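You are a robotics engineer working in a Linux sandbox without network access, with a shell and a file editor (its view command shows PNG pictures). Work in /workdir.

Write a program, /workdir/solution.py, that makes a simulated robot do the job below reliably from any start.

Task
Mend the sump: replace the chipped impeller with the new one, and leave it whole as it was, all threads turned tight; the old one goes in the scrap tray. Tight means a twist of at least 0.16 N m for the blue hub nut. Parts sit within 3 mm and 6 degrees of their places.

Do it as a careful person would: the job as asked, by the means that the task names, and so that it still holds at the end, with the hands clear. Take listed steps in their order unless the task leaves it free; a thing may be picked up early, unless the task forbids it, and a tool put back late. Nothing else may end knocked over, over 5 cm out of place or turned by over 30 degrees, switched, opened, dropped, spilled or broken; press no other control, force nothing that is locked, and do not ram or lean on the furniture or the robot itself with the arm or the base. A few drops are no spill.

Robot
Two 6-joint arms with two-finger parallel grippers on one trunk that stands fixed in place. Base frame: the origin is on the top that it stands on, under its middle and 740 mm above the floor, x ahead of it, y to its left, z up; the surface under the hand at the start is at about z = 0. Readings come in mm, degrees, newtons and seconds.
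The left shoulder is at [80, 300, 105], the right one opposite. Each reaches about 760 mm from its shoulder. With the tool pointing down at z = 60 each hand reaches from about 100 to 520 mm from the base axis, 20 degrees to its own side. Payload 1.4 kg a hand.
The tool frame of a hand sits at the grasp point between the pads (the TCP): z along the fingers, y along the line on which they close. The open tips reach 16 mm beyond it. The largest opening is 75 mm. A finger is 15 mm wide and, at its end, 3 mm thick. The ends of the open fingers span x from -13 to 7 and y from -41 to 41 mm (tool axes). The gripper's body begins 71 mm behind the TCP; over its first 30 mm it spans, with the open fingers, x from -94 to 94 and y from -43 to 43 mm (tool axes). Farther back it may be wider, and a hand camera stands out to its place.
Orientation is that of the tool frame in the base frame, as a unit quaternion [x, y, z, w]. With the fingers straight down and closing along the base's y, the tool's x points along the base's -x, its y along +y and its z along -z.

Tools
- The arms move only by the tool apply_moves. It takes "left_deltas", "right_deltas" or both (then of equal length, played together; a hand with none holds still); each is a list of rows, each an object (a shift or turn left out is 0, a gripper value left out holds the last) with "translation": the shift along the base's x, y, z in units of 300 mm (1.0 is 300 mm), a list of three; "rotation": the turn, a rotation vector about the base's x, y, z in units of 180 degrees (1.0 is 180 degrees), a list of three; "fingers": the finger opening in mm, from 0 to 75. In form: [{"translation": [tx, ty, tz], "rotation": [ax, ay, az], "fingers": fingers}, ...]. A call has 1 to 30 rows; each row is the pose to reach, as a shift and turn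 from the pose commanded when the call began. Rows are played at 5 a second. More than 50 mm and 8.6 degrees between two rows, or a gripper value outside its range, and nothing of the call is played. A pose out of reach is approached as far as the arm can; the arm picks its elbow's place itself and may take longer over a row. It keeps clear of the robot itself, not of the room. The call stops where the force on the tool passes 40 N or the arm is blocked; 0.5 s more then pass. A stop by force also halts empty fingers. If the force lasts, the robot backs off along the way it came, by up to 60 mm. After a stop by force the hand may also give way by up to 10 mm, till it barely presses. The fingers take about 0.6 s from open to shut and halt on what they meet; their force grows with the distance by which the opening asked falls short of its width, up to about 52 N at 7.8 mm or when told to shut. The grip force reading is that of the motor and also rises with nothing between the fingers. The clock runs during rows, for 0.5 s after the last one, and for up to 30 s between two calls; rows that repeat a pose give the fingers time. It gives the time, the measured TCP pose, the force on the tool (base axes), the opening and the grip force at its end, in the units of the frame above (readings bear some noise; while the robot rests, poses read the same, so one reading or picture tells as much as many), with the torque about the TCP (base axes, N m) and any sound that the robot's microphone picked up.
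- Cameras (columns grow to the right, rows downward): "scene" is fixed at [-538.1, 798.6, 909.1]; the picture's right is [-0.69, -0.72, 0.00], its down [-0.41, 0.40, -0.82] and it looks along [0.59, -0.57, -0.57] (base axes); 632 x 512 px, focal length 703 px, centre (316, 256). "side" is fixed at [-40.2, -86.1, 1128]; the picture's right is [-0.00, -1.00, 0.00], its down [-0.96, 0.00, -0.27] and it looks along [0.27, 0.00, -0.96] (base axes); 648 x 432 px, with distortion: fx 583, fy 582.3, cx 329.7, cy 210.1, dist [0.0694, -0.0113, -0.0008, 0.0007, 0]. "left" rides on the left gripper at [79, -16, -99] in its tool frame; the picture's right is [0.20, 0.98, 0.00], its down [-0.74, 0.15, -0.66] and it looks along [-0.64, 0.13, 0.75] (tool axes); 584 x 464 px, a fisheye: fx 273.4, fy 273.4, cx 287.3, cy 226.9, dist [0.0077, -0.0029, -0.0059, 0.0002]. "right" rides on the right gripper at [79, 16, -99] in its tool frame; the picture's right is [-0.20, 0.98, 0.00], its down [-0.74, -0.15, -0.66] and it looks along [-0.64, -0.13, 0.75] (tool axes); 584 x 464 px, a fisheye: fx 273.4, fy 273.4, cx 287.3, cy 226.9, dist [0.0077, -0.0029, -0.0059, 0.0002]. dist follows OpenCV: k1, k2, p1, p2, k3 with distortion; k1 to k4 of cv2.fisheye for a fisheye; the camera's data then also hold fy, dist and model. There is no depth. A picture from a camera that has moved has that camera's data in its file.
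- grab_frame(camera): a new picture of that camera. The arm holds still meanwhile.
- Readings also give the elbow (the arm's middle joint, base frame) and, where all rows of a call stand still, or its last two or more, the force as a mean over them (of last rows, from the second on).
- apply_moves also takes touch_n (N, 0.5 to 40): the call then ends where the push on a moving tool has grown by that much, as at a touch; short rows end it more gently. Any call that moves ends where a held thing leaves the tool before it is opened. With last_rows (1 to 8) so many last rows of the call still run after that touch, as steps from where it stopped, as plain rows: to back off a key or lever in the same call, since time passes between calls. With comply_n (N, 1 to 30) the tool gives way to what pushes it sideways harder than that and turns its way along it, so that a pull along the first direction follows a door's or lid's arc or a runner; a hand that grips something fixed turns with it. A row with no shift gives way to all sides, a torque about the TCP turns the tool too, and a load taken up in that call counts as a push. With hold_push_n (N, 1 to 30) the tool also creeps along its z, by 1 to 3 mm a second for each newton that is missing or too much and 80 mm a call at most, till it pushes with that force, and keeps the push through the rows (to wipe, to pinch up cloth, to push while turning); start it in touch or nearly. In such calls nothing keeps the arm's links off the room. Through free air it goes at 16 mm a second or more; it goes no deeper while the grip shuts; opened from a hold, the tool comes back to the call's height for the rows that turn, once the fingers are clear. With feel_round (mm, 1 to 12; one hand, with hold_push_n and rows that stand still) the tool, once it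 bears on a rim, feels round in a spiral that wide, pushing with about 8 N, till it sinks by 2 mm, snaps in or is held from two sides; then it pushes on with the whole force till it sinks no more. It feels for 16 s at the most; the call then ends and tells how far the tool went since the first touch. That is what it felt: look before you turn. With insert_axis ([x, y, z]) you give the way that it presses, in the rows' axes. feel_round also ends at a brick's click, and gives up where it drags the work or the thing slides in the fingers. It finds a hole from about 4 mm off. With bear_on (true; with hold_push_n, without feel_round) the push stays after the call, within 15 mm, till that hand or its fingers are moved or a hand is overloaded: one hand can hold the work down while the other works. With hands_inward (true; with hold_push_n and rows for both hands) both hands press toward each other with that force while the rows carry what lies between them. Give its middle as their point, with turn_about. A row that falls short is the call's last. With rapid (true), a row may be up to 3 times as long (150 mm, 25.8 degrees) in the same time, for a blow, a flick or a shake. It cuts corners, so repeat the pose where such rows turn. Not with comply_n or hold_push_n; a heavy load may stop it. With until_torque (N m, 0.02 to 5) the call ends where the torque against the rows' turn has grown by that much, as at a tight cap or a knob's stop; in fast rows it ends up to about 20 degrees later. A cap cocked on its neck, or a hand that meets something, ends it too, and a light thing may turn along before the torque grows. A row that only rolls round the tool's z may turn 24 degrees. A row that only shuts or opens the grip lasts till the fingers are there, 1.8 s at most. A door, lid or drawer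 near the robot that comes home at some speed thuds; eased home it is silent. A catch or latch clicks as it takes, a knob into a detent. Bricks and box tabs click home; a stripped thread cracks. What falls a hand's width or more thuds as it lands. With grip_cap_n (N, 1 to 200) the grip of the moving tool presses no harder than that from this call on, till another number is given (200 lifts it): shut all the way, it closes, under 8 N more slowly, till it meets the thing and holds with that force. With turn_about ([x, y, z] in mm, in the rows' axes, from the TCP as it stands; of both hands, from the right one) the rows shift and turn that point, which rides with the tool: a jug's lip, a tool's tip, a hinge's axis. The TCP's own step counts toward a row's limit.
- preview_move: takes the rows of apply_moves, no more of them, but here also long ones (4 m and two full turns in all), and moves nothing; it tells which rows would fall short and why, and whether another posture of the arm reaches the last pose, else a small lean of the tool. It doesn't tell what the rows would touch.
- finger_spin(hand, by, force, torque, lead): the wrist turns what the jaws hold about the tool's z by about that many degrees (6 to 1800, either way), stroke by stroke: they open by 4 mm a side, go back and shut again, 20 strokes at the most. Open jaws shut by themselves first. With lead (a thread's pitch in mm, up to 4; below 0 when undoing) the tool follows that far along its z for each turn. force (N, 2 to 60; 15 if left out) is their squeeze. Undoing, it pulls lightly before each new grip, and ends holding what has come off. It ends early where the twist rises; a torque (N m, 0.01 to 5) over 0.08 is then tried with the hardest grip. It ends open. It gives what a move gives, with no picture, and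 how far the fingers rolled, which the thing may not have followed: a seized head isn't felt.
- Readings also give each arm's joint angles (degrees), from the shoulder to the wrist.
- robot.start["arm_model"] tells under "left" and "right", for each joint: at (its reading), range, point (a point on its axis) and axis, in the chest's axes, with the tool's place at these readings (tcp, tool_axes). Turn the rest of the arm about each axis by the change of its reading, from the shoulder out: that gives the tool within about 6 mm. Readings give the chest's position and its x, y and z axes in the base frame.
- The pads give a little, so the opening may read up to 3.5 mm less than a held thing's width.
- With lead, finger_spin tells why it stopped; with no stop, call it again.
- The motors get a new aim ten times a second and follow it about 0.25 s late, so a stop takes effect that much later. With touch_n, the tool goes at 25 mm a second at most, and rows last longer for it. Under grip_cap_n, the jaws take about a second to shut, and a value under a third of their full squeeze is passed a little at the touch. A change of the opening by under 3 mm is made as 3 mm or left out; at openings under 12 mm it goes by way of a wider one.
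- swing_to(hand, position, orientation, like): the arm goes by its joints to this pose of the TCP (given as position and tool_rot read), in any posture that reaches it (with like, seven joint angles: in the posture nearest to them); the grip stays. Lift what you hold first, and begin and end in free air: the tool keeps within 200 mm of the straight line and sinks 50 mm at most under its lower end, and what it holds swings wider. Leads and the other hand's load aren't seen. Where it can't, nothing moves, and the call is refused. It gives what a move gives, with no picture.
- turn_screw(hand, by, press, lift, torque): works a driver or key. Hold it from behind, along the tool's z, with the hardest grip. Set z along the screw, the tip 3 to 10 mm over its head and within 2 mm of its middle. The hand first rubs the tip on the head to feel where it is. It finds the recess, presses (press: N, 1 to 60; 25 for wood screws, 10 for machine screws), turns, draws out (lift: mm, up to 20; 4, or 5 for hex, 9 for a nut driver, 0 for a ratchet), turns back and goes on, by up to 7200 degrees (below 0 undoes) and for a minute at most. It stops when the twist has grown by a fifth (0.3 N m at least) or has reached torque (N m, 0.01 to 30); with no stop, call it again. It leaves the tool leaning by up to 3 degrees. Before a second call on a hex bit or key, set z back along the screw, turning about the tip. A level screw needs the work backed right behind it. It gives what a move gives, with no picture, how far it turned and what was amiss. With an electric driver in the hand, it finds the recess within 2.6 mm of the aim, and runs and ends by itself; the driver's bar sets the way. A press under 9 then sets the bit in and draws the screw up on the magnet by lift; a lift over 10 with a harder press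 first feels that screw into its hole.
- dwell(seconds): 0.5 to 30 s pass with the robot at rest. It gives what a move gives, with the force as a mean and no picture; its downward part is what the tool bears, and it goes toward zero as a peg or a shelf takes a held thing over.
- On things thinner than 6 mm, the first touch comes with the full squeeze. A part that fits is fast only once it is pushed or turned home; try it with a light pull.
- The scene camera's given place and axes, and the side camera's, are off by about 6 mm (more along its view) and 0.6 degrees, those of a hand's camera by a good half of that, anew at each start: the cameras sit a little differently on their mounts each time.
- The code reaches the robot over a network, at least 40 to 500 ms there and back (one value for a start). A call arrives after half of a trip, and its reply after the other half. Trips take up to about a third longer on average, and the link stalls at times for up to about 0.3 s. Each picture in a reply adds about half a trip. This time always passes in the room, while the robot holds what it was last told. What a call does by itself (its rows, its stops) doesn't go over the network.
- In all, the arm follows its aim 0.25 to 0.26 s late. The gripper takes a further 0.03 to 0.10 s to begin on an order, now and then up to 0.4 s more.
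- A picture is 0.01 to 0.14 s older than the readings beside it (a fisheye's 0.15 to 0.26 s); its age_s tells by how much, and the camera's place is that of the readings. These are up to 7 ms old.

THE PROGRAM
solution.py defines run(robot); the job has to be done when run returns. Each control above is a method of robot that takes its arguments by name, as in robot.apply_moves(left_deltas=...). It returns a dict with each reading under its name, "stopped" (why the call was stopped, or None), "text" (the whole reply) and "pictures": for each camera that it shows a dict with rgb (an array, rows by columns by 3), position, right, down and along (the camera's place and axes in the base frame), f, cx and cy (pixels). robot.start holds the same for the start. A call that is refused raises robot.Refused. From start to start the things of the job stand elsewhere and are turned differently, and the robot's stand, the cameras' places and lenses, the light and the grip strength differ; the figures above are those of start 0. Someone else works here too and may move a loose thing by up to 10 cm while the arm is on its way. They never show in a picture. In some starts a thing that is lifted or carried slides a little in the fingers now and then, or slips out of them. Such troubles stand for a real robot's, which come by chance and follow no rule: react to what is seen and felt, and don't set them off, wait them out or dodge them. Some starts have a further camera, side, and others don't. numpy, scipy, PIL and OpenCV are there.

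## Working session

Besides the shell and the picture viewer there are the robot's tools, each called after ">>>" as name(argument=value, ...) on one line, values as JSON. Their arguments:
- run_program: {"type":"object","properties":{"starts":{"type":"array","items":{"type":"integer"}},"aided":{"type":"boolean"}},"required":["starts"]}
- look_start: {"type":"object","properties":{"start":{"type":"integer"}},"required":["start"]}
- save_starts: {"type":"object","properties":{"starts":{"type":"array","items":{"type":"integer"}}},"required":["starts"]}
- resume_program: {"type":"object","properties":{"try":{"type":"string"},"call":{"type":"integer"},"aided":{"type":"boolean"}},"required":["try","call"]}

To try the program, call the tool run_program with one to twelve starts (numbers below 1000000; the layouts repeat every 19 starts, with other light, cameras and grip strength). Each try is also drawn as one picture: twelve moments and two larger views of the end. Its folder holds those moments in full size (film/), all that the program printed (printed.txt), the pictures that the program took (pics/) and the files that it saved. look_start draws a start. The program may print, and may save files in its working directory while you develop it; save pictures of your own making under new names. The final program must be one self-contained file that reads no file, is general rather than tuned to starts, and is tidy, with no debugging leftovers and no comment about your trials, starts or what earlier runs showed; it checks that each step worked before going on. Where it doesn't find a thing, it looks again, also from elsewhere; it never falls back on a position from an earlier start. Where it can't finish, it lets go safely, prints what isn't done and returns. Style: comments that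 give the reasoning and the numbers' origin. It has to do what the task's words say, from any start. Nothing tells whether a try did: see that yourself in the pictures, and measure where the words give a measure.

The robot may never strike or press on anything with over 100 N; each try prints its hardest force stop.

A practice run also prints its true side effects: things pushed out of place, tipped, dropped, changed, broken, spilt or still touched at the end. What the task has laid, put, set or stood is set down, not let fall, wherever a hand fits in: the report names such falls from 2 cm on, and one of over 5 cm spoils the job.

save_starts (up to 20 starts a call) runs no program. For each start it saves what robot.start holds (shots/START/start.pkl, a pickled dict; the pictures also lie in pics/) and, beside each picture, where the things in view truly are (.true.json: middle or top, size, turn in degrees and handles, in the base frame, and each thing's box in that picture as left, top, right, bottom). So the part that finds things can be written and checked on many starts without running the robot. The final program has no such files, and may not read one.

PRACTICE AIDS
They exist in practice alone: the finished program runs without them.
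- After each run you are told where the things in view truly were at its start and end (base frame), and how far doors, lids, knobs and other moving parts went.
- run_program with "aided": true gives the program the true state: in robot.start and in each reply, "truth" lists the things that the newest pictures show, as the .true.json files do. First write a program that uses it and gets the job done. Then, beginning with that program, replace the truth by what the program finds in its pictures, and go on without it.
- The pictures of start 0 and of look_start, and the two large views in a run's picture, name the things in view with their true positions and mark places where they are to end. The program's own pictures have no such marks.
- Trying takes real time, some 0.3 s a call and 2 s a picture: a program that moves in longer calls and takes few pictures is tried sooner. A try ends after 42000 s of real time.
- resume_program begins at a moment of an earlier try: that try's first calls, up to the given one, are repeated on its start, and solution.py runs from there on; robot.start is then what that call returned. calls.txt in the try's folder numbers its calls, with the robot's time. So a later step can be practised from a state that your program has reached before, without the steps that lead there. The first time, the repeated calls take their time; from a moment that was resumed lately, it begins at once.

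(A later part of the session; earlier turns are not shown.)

View /tmp/m.png

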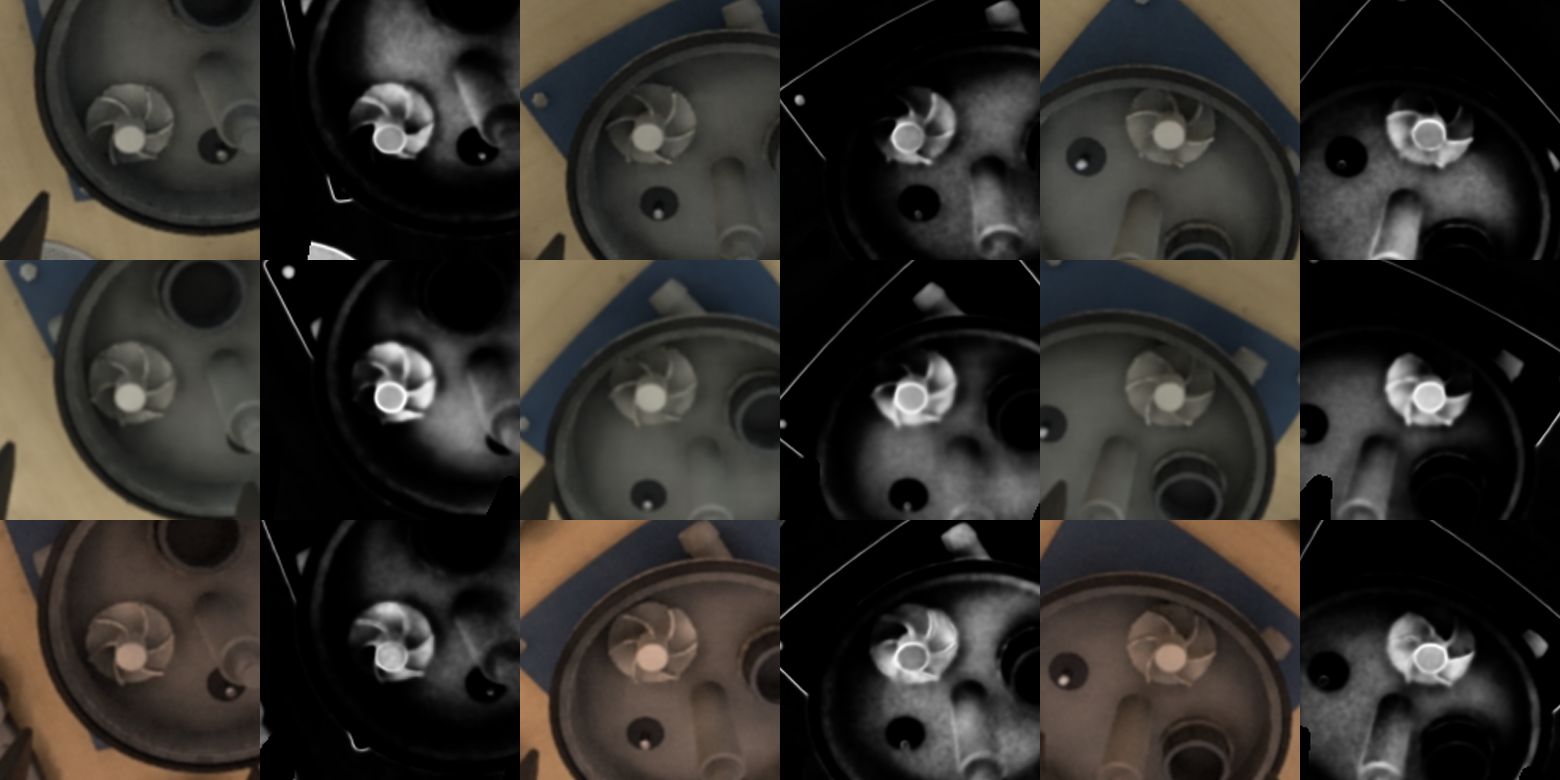

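```bash
cd /workdir/src; wc -l p*.py
```

```text
   159 p1_geometry.py
   212 p2_vision.py
   194 p3_shapes.py
   266 p4_bench.py
   175 p4x_fallen.py
   371 p5_hand.py
   239 p6_plan.py
   528 p7_job.py
  2144 total
```

```bash
cd /workdir/src; cat p4x_fallen.py
```

```text
# ---------------------------------------------------------------------------------------------
# Finding a part that has fallen: it may lie any way up, and on top of other things
# ---------------------------------------------------------------------------------------------

# Each part's warmth, tint and light beside the wood and the tone of its edges, the height of its
# body's middle, and the bores (centre, radius, side) that tell its top from its underside.
Looks = namedtuple('Looks', 'shade tone middle bores')
LOOKS = {'hub nut': Looks((-1.45, -0.1, -0.65), BLUE, 10, [((0, 0, 0), 6.2, -1)]),
         'spray arm': Looks((-0.43, -0.05, -0.6), BLUE + 0.6 * SLATE, 8,
                            [((*nozzle, 16.3), 1.15, 1) for nozzle in (*NOZZLES, *-NOZZLES)]),
         'filter screen': Looks((-0.37, -0.04, -0.2), WHITE, 2, [((0, 0, 21.5), 11.6, 1)]),
         'chipped impeller': Looks((0.48, 0.08, -0.85), BROWN, 6, [((0, 0, 0), 3.2, -1)]),
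         'new impeller': Looks((-0.26, -0.03, 0), WHITE, 6, [((0, 0, 0), 3.2, -1)])}

Lie = namedtuple('Lie', 'merit share pose matches')


def silhouette(hulls, eye, tone):
    """The outline of a thing that is made of convex hulls, from any side."""
    edges = []
    for hull in hulls:
        facing, lines = hull.equations @ (*eye, 1) > 0, []
        for face, corner in zip(*np.nonzero(facing[:, None] & ~facing[hull.neighbors])):
            start, end = hull.points[np.delete(hull.simplices[face], corner)]
            outward = hull.equations[[face, hull.neighbors[face, corner]], :3].sum(0)
            lines.append(line(start, end, outward, tone, 1 + int(np.linalg.norm(end - start) / 4)))
        lines = np.vstack(lines)
        for other in set(hulls) - {hull}:
            # A ray misses a hull if it has left one face's plane before it enters the last.
            rate = (lines[:, :3] - eye) @ other.equations[:, :3].T + 1e-9
            reach = (1 - other.equations @ (*eye, 1)) / rate
            enters, leaves = np.where(rate < 0, reach, -9), np.where(rate > 0, reach, 9)
            lines = lines[enters.max(1) > leaves.min(1)]
        edges.append(lines)
    return edges


class Hunt:
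    """The search for one part in several views: first by its colour, then by its edges."""

    def __init__(self, bench, part, views):
        self.bench, self.part, self.views = bench, part, views
        self.looks = LOOKS[part.name]
        self.middle = frame((0, 0, self.looks.middle))
        self.random = np.random.default_rng(0)

    def shape(self, eye):
        edges = silhouette(self.part.hulls[:2 if self.part.round else None], eye, self.looks.tone)
        edges += [arc(radius, centre[2], DARK, 16 if radius > 3 else 6, centre[:2])
                  for centre, radius, side in self.looks.bores
                  if side * (eye - centre)[2] > 0.3 * np.linalg.norm(eye - centre)]
        return [(np.vstack(edges), [])]

    def likeness(self, view):
        """For each pixel, how much it is like the part, and whether it is in sight."""
        # Shade and sheen change the light most, and the warmth of a strong colour by an eighth.
        spread = 0.05 + abs(self.looks.shade[0]) / 8, 0.08, 0.35
        like = np.exp(-0.5 * np.square((view.shades - self.looks.shade) / spread).sum(2))
        like *= view.mask == 0
        clear = view.covered(view.mask, post_solids(60), inverse(view.eye)) == 0
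        return np.float32(np.dstack([like, np.maximum(like, clear)]))  # it may lie on the post, too

    def glimpses(self, reach):
        """Poses of the part's middle, that far around its last place, where its colour shows."""
        part, random = self.part, self.random
        layers = [self.likeness(view) for view in self.views]
        cloud = random.uniform(-1, 1, (5000, 3)) * (*(part.core + part.radius + 14), 0)
        distance = part.distance(cloud, np.eye(4))
        cloud = np.vstack([cloud[distance < -4][:30], cloud[(distance > 4) & (distance < 14)][:30]])

        def axes(tried):
            return Rotation.from_euler('yz', tried[..., 3:], degrees=True).as_matrix()

        def merit(tried):
            points = cloud @ axes(tried).transpose(0, 2, 1) + tried[:, None, :3]
            found = sum(sample(layer, view.pixels(placed(inverse(view.eye), points)))
                        for view, layer in zip(self.views, layers))
            like, seen = found.reshape(-1, 2, 30, 2).sum(2).T
            inside, border = (like + 10) / (seen + 30)  # what is out of sight counts a third
            # The leaflet is full of pictures of the parts.
            return inside * (1 - border) * (tried[:, 0] < self.bench.far_edge[cells(tried)[1]] + 30)

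        # A try is a place, a pitch and a yaw. The best of many random ones are bred for a while.
        pitch = 0 if part is self.bench.nut else 45
        low, high = (np.r_[part.pose[:2, 3], 72, 0, 0] + np.r_[reach, reach, 67, pitch, 180] * side
                     for side in (-1, 1))
        tried = random.uniform(low, high, (20000, 5))
        tried = tried[np.argsort(-merit(tried))[:200]]
        for pace in np.geomspace(20, 2, 12):
            changes = random.normal(0, pace, (11, *tried.shape)) * (1, 1, 1.5, 1, 0.5)
            brood = np.clip([tried, *tried + changes], low, high)
            merits = merit(brood.reshape(-1, 5)).reshape(12, -1)
            tried, merits = brood[merits.argmax(0), range(len(tried))], merits.max(0)
        for _ in range(5):
            best = tried[merits.argmax()]
            if merits.max() > 0.3:
                yield frame(best[:3], axes(best))
            merits[np.linalg.norm(tried[:, :2] - best[:2], axis=1) < 30] = 0

    def fit(self, pose, masks):
        """Fits the part's pose to all views together."""
        def sights():
            return [Match(view, view.eye, self.shape, pose, mask)
                    for view, mask in zip(self.views, masks)]

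        for scale in 1, 0.6, 0.3:
            pivot = (pose @ self.middle)[:3, 3]
            steps = self.random.normal(0, scale, (200, 6)) * (8, 8, 10, 5, 5, 3)
            steps[:, 3:] *= self.part.wide
            steps[0] = 0
            merits = sum(match.merits(steps, pivot, 3) for match in sights())
            pose = stepped(pose, steps[merits.argmax()], pivot)
        for shift, turn, windows in (5, 10, (6, 4, 3)), (3, 6, (4, 2)), (1.5, 1, (2, 2)):
            spread, middle = np.repeat([shift, turn], 3), pose @ self.middle
            matches = [match.fit(spread, middle[:3, 3], windows) for match in sights()]
            prior = np.diag(1.0 / spread ** 2)
            normal, pull = prior.copy(), np.zeros(6)
            for match in matches:
                if match.count > 8:
                    normal += match.weight
                    pull += (match.weight + prior) @ step(middle, match.pose @ self.middle)
            pose = stepped(pose, np.linalg.solve(normal, pull), middle[:3, 3])
        count = sum(match.count for match in matches)
        share = count / (1 + sum(match.count / match.share for match in matches if match.count))
        return Lie(count * share, share, pose, matches)

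    def lie(self, glimpse):
        """The best fit of the part about a pose of its middle, whichever way up."""
        if not self.part.round:
            slants = lattice(np.arange(0, 360, 30), [0])
        elif self.part.wide:  # the screen is too flat and wide to turn over
            slants = lattice([-12, 0, 12], [-12, 0, 12])
        else:
            slants = [heading(way) * slant for slant in range(0, 181, 30) for way in np.linspace(
                0, 360, 1 + int(11 * np.sin(np.radians(slant))), endpoint=False)]
        masks = [self.bench.hidden_over(view, self.part, glimpse) for view in self.views]
        return max((self.fit(glimpse @ frame(axes=spin(*slant)) @ inverse(self.middle), masks)
                    for slant in slants), key=lambda lie: lie.merit)

    def guesses(self, reach):
        """The likeliest lies that far around the part's last place, the best first."""
        glimpses = [self.part.pose @ self.middle, *self.glimpses(reach)]
        return sorted(map(self.lie, glimpses), key=lambda lie: -lie.merit)

    def settled(self, pose):
        """The pose, mended where looks tell little: in its spin, and in a height near a floor."""
        turn = bearing_of((inverse(self.part.pose) @ pose)[:3, 0])
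        pose = turned(pose, -turn if self.part.round else 180 * (abs(turn) > 90))
        foot = placed(pose, self.part.corners)[:, 2].min()
        floor = TUB_FLOOR if on_sump(pose) and slant_of(pose) > 60 else 0  # not on the shaft, then
        return raised(pose, (floor - foot) * (foot < floor + 12))

    def confirm(self, pose):
        """Fits the part anew near a pose, and takes that down; True if it is there."""
        part, lie = self.part, self.lie(pose @ self.middle)
        # A small shape fits by chance here and there, with up to two thirds of its outline.
        if found := lie.share > (0.55 if part.wide else 0.7) and lie.merit > 45:
            part.pose, part.state, part.hunt = self.settled(lie.pose), 'fallen', self
        return found

    def update(self, view):
        """Adds a close view. That one tells best where the part lies as its hand sees it."""
        mask = self.bench.hidden_over(view, self.part, self.part.pose @ self.middle)
        if len(Match(view, view.eye, self.shape, self.part.pose, mask).outline()[0]) < 25:
            return True  # the sump hides it from here, so the other views' fit stands
        self.views = self.views[-3:] + [view]
        lie = self.lie(self.part.pose @ self.middle)
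        match = lie.matches[-1]
        match.pose = self.settled(lie.pose)
        pivot = (match.pose @ self.middle)[:3, 3]
        match.seek(lattice(*[np.arange(-14, 15, 2)] * 2), pivot, 2)
        self.part.pose = match.fit([3, 3, 1, 2, 2, 2], pivot).pose
        return match.share > 0.5 and match.count >= 15
```

```bash
cd /workdir/src; cat p7_job.py
```

```text
# ---------------------------------------------------------------------------------------------
# The job
# ---------------------------------------------------------------------------------------------

PITCH = 1.75  # of the nut's thread
NUT_GRIP = 26  # the pads then slip at about 0.5 N m, which spares the thread
TIGHT = 0.42  # N m as read: the 0.16 asked for, up to 0.15 of the wrist's friction, and a reserve
STEPS = 60  # the job takes ten, and a fallen part up to eight more
MISHAPS = 15  # so many of them may go wrong


class Job:
    def __init__(self, robot):
        self.bench = Bench(robot)
        self.hands = [Hand(self.bench, name) for name in ('left', 'right')]
        self.planner = Planner(self.bench, self.hands)
        self.begun = self.tight = self.done = False
        self.undone = 0  # the nut's turn from where it was tight

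    # What comes next

    def left_to_do(self):
        """The parts that are not yet where they are to end, in the order of their steps."""
        bench = self.bench
        order = [bench.old, bench.new, bench.screen, bench.arm, bench.nut]
        while order and order[0].state == ('scrapped' if order[0] is bench.old else 'seated'):
            if order.pop(0) is bench.nut and not self.tight:
                return [bench.nut]
        return order

    def advance(self):
        """Takes the next step. The state of things alone tells which, also after a mishap."""
        bench, to_do = self.bench, self.left_to_do()
        full = [hand for hand in self.hands if hand.held]
        lost = [part for part in bench.parts if part.state == 'lost']
        fallen = [part for part in bench.parts if part.state == 'fallen']
        in_the_way = [part for part in to_do[1:] if part.aboard]
        if not self.begun:
            self.begin()
        elif full:
            self.empty(full[0])
        elif fallen:  # first, since it may lie on top of what is lost
            self.retrieve(fallen[0])
        elif lost:
            self.search(lost[0])
        elif in_the_way:
            self.take_off(in_the_way[-1])
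        elif not to_do:
            self.finish()
        elif to_do[0] is bench.old:
            self.scrap(bench.old)
        else:
            self.put_on(to_do[0])

    # Looking round

    def lookout(self, hand, bearing=-15, out=220, roll=0):
        """A pose high over the bench, by default the hand's rest. Angles count inward."""
        bearing, roll = -hand.side * bearing, -hand.side * roll
        return pointing(hand.foot + heading(bearing) * out + (0, 0, 185), bearing + roll)

    def make_way(self, but=None):
        for hand in self.hands:
            rest = self.lookout(hand)
            if hand is not but and np.linalg.norm(step(hand.pose, rest)[:3]) > 30:
                hand.travel(rest)

    def look_at(self, place, hand=None):
        """A view of a place from high above, by the nearer hand unless one is named."""
        hand = hand or min(self.hands, key=lambda hand: hand.polar(place)[1])
        self.make_way(hand)
        bearing, out = hand.polar(place)
        for farthest, roll in itertools.product((400, 300, 140), (0, -45, 45)):
            spot = hand.foot + heading(bearing) * np.clip(out - 30, 140, farthest) + (0, 0, 175)
            pose = pointing(spot, bearing + roll)
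            if hand.allows(hand.route(hand.pose, pose, hand.held, hand.in_hand)):
                hand.travel(pose)
                break
        return hand.look()

    def look_round(self, place):
        """Views of a place from three sides; the camera stands 8 cm off the hand's axis."""
        hand = min(self.hands, key=lambda hand: hand.polar(place)[1])
        self.make_way(hand)
        bearing, out = hand.polar(place)
        spot, views = hand.foot + heading(bearing) * np.clip(out, 160, 420) + (0, 0, 175), []
        for roll in -70, 0, 70:
            if hand.allows(hand.route(hand.pose, pointing(spot, bearing + roll))):
                hand.travel(pointing(spot, bearing + roll), fingers=75)
                views.append(hand.look())
        return views or [self.look_at(place)]

    def survey(self):
        """Both hands look all over the bench. This calibrates them, too."""
        views = []
        for hand in self.hands:
            self.make_way(hand)
            seen = []
            for post in (10, 260, 25), (50, 250, 0), (85, 190, -35), (30, 180, -40), (-15, 220, 0):
                hand.travel(self.lookout(hand, *post), fingers=75)
                view = hand.look()
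                seen += [view] if view.sighted or len(hand.sightings) >= 3 else []
            if len(hand.sightings) < 3:
                raise Mishap(f'the {hand.name} hand has not seen the sump')
            hand.wood = wood_in(seen)
            for view in seen:
                view.compare_with(hand.wood)
            views += seen
        self.bench.chart(views, untouched=not self.begun)
        for part in self.bench.parts:
            sought = part.state == 'lost' and (part is self.bench.tray or not self.begun)
            if sought or part.state == 'loose' and not part.aboard:
                if not self.bench.find(part, views):
                    part.state = 'lost'
        return views

    def begin(self):
        for hand in self.hands:
            hand.slide(self.lookout(hand), pace=30)
        self.survey()
        self.planner.find_berths()
        self.begun = True

    def search(self, part):
        """Finds a part that is not where it was: it may have been moved, or have fallen."""
        bench = self.bench
        for hand in self.hands:
            self.withdraw(hand)
        for reach in 200, 500:
            views = self.look_round(part.pose[:3, 3]) if reach == 200 else self.survey()
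            if part is bench.old and any(map(bench.in_tray, views)):
                part.state = 'scrapped'
            elif part is bench.tray:
                bench.find(part, views, within=reach)
            else:
                self.hunt(part, views, reach)
            if part.state != 'lost':
                return
        raise GiveUp(f'the {part.name} is nowhere to be seen')

    def hunt(self, part, views, reach):
        """Looks closer where these views seem to show a part, which may lie in any way."""
        bench = self.bench
        for guess in Hunt(bench, part, views).guesses(reach)[:3]:
            views = self.look_round(guess.pose[:3, 3])
            if Hunt(bench, part, views).confirm(guess.pose):
                break
        else:
            return
        level = upright(part.pose[:3, 3], bearing_of(part.pose[:3, 0]))
        bench.chart_round(part, level, views)
        for other in bench.neighbours(part, 25):  # it may have knocked them aside
            if not bench.find(other, views, within=130):
                other.state = 'lost'
        room = bench.room(placed(level, part.underside) * (1, 1, 0), [part]).min()
        # A small part's slant is seen to 15 degrees, but a bare table leaves it none.
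        if slant_of(part.pose) < (3 if part.wide else 20) and part.pose[2, 3] < 7 and room > 0:
            part.pose, part.state = raised(level, -level[2, 3]), 'loose'

    def locate(self, part, view):
        """Takes the pose of a part that is at rest from a close view."""
        if part.state == 'fallen':
            found = part.hunt.update(view)
        elif not part.aboard:
            found = self.bench.find(part, [view], within=130)
        elif found := (pose := self.bench.inspect(part, view)) is not None:
            off = step(part.seat, pose)
            if part.state == 'seated' and part is not self.bench.nut and off[2] < 3:
                pose = upright(part.seat[:3, 3], yaw_of(pose))  # its seat holds it truer than that
            part.pose = pose
        if not found:
            part.state = 'lost'
            raise Mishap(f'the {part.name} is not where it was')

    # Taking and setting down

    def plan(self, part, goal):
        """A way to take a part to the goal, else to any place; with a margin if there is one."""
        self.make_way()
        for hand in self.hands:  # the robot judges a way with the fingers as they stand
            hand.set_fingers(part.hub + GAP)
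        for margin in MARGIN, 0:
            way = goal is not None and self.planner.carry(part, [(0, goal)], margin)
            if way := way or self.planner.carry(part, self.planner.places_for(part), margin):
                return way
        if part.state == 'loose':  # a hand that leans further may still get at it
            part.state, part.hunt = 'fallen', Hunt(self.bench, part, [])
        raise Mishap(f'neither hand can take the {part.name} from above')

    def reach_for(self, part, goal):
        """Brings open fingers round a part's hub, ready to take it to the goal (or any place)."""
        for _ in range(4):
            way, before = self.plan(part, goal), part.pose
            hand = way.hand
            hand.travel(self.planner.hover(part, way.grip))
            self.locate(part, hand.look())
            change, tool = step(before, part.pose), part.pose @ inverse(way.grip)
            if (np.linalg.norm(change[:3]) < 15 and np.linalg.norm(change[3:]) < 10
                    and hand.allows([], tool)):
                hand.slide(raised(tool, 25))
                hand.settle(raised(tool, 20), 2)
                hand.slide(tool)
                hand.settle(tool, 0.8)
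                return way
        raise Mishap(f'the {part.name} does not stay in one place')

    def retrieve(self, part):
        """Takes a fallen part as it lies; it is then set down on bare table like any other."""
        self.make_way()
        for hand in self.hands:
            hand.set_fingers(part.hub + GAP)
        for _ in range(4):
            way, before = self.planner.pinch(part), part.pose
            if way is None:
                return self.clear_round(part)
            hand = way.hand
            self.make_way(hand)
            hand.travel(before @ inverse(way.grip) @ frame((0, 0, -60)), fingers=way.width + GAP)
            self.locate(part, hand.look())
            change = step(before @ part.hunt.middle, part.pose @ part.hunt.middle)
            if np.linalg.norm(change[:3]) < 12 and slant_of(inverse(before) @ part.pose) < 20:
                # The grip was checked for room as it leaned, so only its place is mended.
                tool = frame(change[:3]) @ before @ inverse(way.grip)
                for back, tolerance in (25, 2), (0, 1):
                    hand.slide(tool @ frame((0, 0, -back)))
                    hand.settle(tool @ frame((0, 0, -back)), tolerance)
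                part.state = 'lost'  # should the fingers miss, they will have moved it
                return hand.take(part, pinch=way)
        raise Mishap(f'the {part.name} does not stay in one place')

    def clear_round(self, part):
        """Takes away the next of the parts that may keep the hands from a fallen one."""
        bench = self.bench
        others = [other for other in bench.neighbours(part, 20) if other is not bench.tray]
        if np.hypot(*part.pose[:2, 3]) < bench.arm.reach + 70:
            others += [other for other in bench.stack if other.state == 'seated']
        if not others:
            raise GiveUp(f'neither hand can get at the {part.name}')
        self.take_off(others[0])

    def pick_up(self, part, way):
        hand = way.hand
        if part.state != 'seated':
            hand.take(part)
        elif part is self.bench.nut:
            self.undo_nut(way._replace(goal=part.pose))
        else:
            hand.take(part)
            if not part.wide:
                self.pull_off(hand)
        self.lift(hand)

    def pull_off(self, hand):
        """An impeller is a push fit, which takes 5 to about 25 N."""
        rest, start = hand.aim, hand.pose
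        for force in range(6, 40, 3):
            hand.press(rest, force)
            if step(start, hand.pose)[2] > 6:
                return hand.relax()
        raise Mishap(f'the {hand.held.name} does not come off')

    def lift(self, hand):
        part, pose = hand.held, hand.held_pose
        top = raised(hand.pose, self.planner.lift_from(part, pose))
        hand.slide(top, pace=10)
        hand.settle(top, 2)
        if on_sump(pose) and step(hand.pose, top)[2] > 4:
            raise Mishap(f'the {part.name} sticks')
        hand.look()

    def set_down(self, hand, pose, state):
        part = hand.held
        hand.travel(raised(hand.carrying(pose), 50))
        hand.look()
        hand.slide(raised(hand.carrying(pose), 16))
        hand.settle(raised(hand.carrying(pose), 12), 3)
        if hand.lower(hand.carrying(pose)) > 9:
            self.bench.mark(part.distance(MAP, pose) < 0, False)
            raise Mishap(f'something is in the way of the {part.name}')
        hand.relax()
        hand.let_go(state)
        for pose in way_out(hand.pose):
            hand.slide(pose)

    def park(self, hand, pose):
        part = hand.held
        self.set_down(hand, pose, 'loose')
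        self.locate(part, hand.look())

    def empty(self, hand):
        """Frees a hand after a mishap. What is fast stays; else it is set down on bare table."""
        part = hand.held
        if on_sump(hand.held_pose) and self.planner.lift_from(part, hand.held_pose) > 3:
            if not hand.comes_up():
                home = part is self.bench.nut or step(part.seat, hand.held_pose)[2] < 3
                hand.let_go('seated' if home else 'loose')
                return self.withdraw(hand)
        self.lift(hand)
        # Set down aslant, it tips over, nearer to upright than before. A search tells how it lies.
        self.set_down(hand, self.planner.drop_off(hand), 'lost')

    def withdraw(self, hand):
        """Takes the open hand up over the sump's height; if it must, upright or off the robot."""
        start = hand.pose
        if start[2, 3] > 160:
            return
        away = heading(bearing_of(start[:3, 3] + hand.origin))
        places = [(*(start[:3, 3] + aside * away)[:2], 165) for aside in (0, 50, 100, 200)]
        goals = [goal for place in places
                 for goal in (frame(place, start[:3, :3]), pointing(place, yaw_of(start)))]
        for goal in goals:
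            by = step(start, goal)
            if hand.allows([], *(stepped(start, by * share) for share in np.linspace(0.1, 1, 6))):
                return hand.slide(goal)
        hand.play([hand.aim_at(hand.leaning(goals[1]))])  # joint by joint, no way is out of reach

    # The nut

    def stroke(self, way, start, end, lift=0):
        """The tool's poses as it turns the nut, at the height that the nut now has.

        The angles count from the way's goal, which is the strokes' anticlockwise end.
        """
        height = POST_TOP + self.undone * PITCH / 360 + lift
        angles = np.linspace(start, end, 2 + int(abs(end - start) / 7.6))[1:]
        return [upright((0, 0, height), yaw_of(way.goal) + angle) @ inverse(way.grip)
                for angle in angles]

    def regrip(self, way, start, end, force):
        """Turns the open hand back, and takes the nut anew."""
        poses = self.stroke(way, start, end)
        way.hand.follow(poses)
        way.hand.settle(poses[-1], 1.2)
        self.bench.nut.pose = poses[-1] @ way.grip
        way.hand.take(self.bench.nut, force)

    def undo_nut(self, way):
        hand, self.tight = way.hand, False
        while self.undone < 3600:  # the stud has under seven turns of thread
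            self.regrip(way, 0, -STROKE, GRIP)
            self.undone += STROKE
            turn = self.stroke(way, -STROKE, 0)
            # Towards the stroke's end the hand pulls, so that a free nut comes up at once.
            pulls = np.linspace(0, 10, len(turn))
            hand.follow([raised(pose, pull) for pose, pull in zip(turn, pulls)])
            if step(turn[-1], hand.pose)[2] > 6:
                return
            hand.follow(turn[-1:])
            hand.let_go('seated')
        raise GiveUp('the nut does not come off')

    def start_nut(self, hand, goal):
        """Sets the nut on the stud and gives it a stroke; True if the thread has taken it."""
        hand.lower(hand.carrying(goal))
        hand.relax()
        hand.set_fingers(0, NUT_GRIP)
        self.undone = (goal[2, 3] - POST_TOP) * 360 / PITCH - STROKE
        way = Carry(hand, hand.in_hand, goal)
        hand.follow(self.stroke(way, 0, -STROKE, -4))
        if not hand.comes_up():
            return True
        hand.follow(self.stroke(way, -STROKE, 0, 12))
        hand.set_fingers(0)
        return False

    def tighten_nut(self, way, start):
        """Screws the nut down; the open hand stands at the angle start of its stroke."""
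        hand = way.hand
        while self.undone > -600:
            self.regrip(way, start, 0, NUT_GRIP)
            self.undone -= STROKE
            turn, start = self.stroke(way, 0, -STROKE, -2), -STROKE
            twist = 0
            if not hand.follow(turn, until_torque=0.12):
                # The twist has begun to rise: on by 3 degrees at a time, to the thread's stop.
                for angle in np.arange(wrapped(yaw_of(hand.pose) - yaw_of(turn[-1])), 0, -3):
                    hand.follow([upright((0, 0, 0), angle) @ turn[-1]])
                    if (twist := abs(hand.reading('torque')[2])) > TIGHT:
                        hand.relax()
                        break
            hand.let_go('seated')
            if twist > TIGHT:
                return
        raise Mishap('the nut does not draw tight')

    # Fitting the other parts

    def slip_on(self, hand, goal):
        """Lowers the held part over its post or shaft; False if it stands on top of that."""
        part = hand.held
        stands = hand.lower(hand.carrying(raised(goal, -5))) > 3
        if stands and not hand.feel_in(hand.carrying(goal)):
            return False
        if hand.lower(hand.carrying(upright(part.seat[:3, 3], yaw_of(goal)))) > 6:
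            raise Mishap(f'the {part.name} sticks on its way down')
        return True

    def snap_on(self, hand, goal):
        """Presses the impeller onto its shaft; True if it then withstands a light pull."""
        if not self.slip_on(hand, goal):
            return False
        hand.relax()
        rest = hand.aim
        for force in range(6, 31, 3):
            hand.press(rest, -force)
            if self.bench.heard('snap'):
                break
        hand.play([rest])
        return not hand.comes_up()

    def fit(self, hand, yaw):
        """Brings the held part over its seat, lines it up by sight, and puts it home."""
        part, bench = hand.held, self.bench
        mouth, put_home = {bench.nut: (STUD_TOP - 1, self.start_nut),
                           bench.new: (SHAFT_TOP, self.snap_on)}.get(part, (POST_TOP, self.slip_on))
        entry = upright((*part.seat[:2, 3], mouth), yaw)
        top = raised(entry, max(self.planner.lift_from(part, entry), 14))
        hand.travel(hand.carrying(raised(top, 4)))
        hand.look()
        hand.settle(hand.carrying(top), 2)
        # The holes leave 0.7 mm of play, and the pictures are about as good as that.
        for aside in [np.zeros(3)] * 2 + list(1.5 * heading(np.arange(0, 360, 120))):
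            goal = frame(aside) @ entry
            hand.slide(hand.carrying(raised(goal, 10)), pace=8)
            hand.settle(hand.carrying(raised(goal, 8)), 1)
            hand.look()
            for height in 8, 5, 2.5:
                hand.settle(hand.carrying(raised(goal, height)), 0.4)
            if put_home(hand, goal):
                hand.relax()
                return hand.let_go('seated')
        raise Mishap(f'the {part.name} does not go home')

    # The steps

    def take_off(self, part):
        berth = self.planner.berths.get(part)
        # Something may have been put there in the meantime.
        if berth is not None and not self.bench.is_free(part, berth, self.look_at(berth[:3, 3])):
            self.make_way()
            self.planner.find_berths()
            raise Mishap(f'the place for the {part.name} is taken')
        way = self.reach_for(part, berth)
        self.pick_up(part, way)
        self.planner.berths.pop(part, None)
        self.park(way.hand, way.goal)

    def fetch(self, part, goal):
        """Picks a part up for its goal. If no hand reaches both, it is first moved nearer."""
        way = self.reach_for(part, goal)
        self.pick_up(part, way)
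        if np.linalg.norm(step(way.goal, goal)[:3]) > 1:
            self.park(way.hand, way.goal)
            raise Mishap(f'the {part.name} had to be set down on the way')
        return way

    def scrap(self, part):
        bench = self.bench
        way = self.fetch(part, raised(bench.tray.pose, 4))
        hand = way.hand
        self.locate(bench.tray, self.look_at(bench.tray.pose[:3, 3], hand))
        self.set_down(hand, upright((*bench.tray.pose[:2, 3], 4), yaw_of(way.goal)), 'scrapped')
        if not bench.in_tray(hand.look()):
            part.state = 'lost'
            raise Mishap(f'the {part.name} is not in the tray')

    def put_on(self, part):
        nut = self.bench.nut
        if part is nut and nut.state == 'seated':  # on its thread, but not yet tight
            way = self.reach_for(nut, nut.seat)
            self.tighten_nut(way._replace(goal=nut.pose), 0)
        else:
            way = self.fetch(part, part.seat)
            self.fit(way.hand, yaw_of(way.goal))
            if part is nut:
                self.tighten_nut(way, -STROKE)
        self.withdraw(way.hand)
        self.locate(part, way.hand.look())
        off = step(part.seat, part.pose)
        # The task allows 3 mm and 6 degrees. The spray arm is the same after half a turn.
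        if off[2] > 2.5 or not part.round and abs(wrapped(2 * off[5])) / 2 > 5:
            if part is nut:  # tight too early: it is cocked on its thread
                return self.take_off(nut)
            part.state = 'loose'
            raise Mishap(f'the {part.name} does not sit as it did')
        self.tight = part is nut

    def finish(self):
        self.make_way()
        self.done = True

    def stand_down(self):
        """Frees the hands and takes them clear, as far as that can be done."""
        for hand in self.hands:
            for means in self.empty, self.unload:
                    if hand.held:
                        means(hand)
            self.make_way()

    def unload(self, hand):
        """Sets the held part down on whatever lies straight under it."""
        while hand.held_pose[2, 3] > 0 and hand.lower(raised(hand.pose, -8)) < 0:
            pass
        hand.relax()
        hand.let_go('loose')
        self.withdraw(hand)


def run(robot):
    job, mishaps = Job(robot), 0
    for _ in range(STEPS):
        try:
            job.advance()
        except (Mishap, robot.Refused) as mishap:
            print(f'That went wrong: {mishap}.')
            mishaps += 1
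        except Exception as reason:  # whatever it is, nothing may stay in the hands
            print(f'Giving up: {reason}.')
            break
        if job.done:
            print('The sump is mended.')
            return
        if mishaps == MISHAPS:
            break
    job.stand_down()
    print('Not in its place, or not fast:', ', '.join(part.name for part in job.left_to_do()))
```

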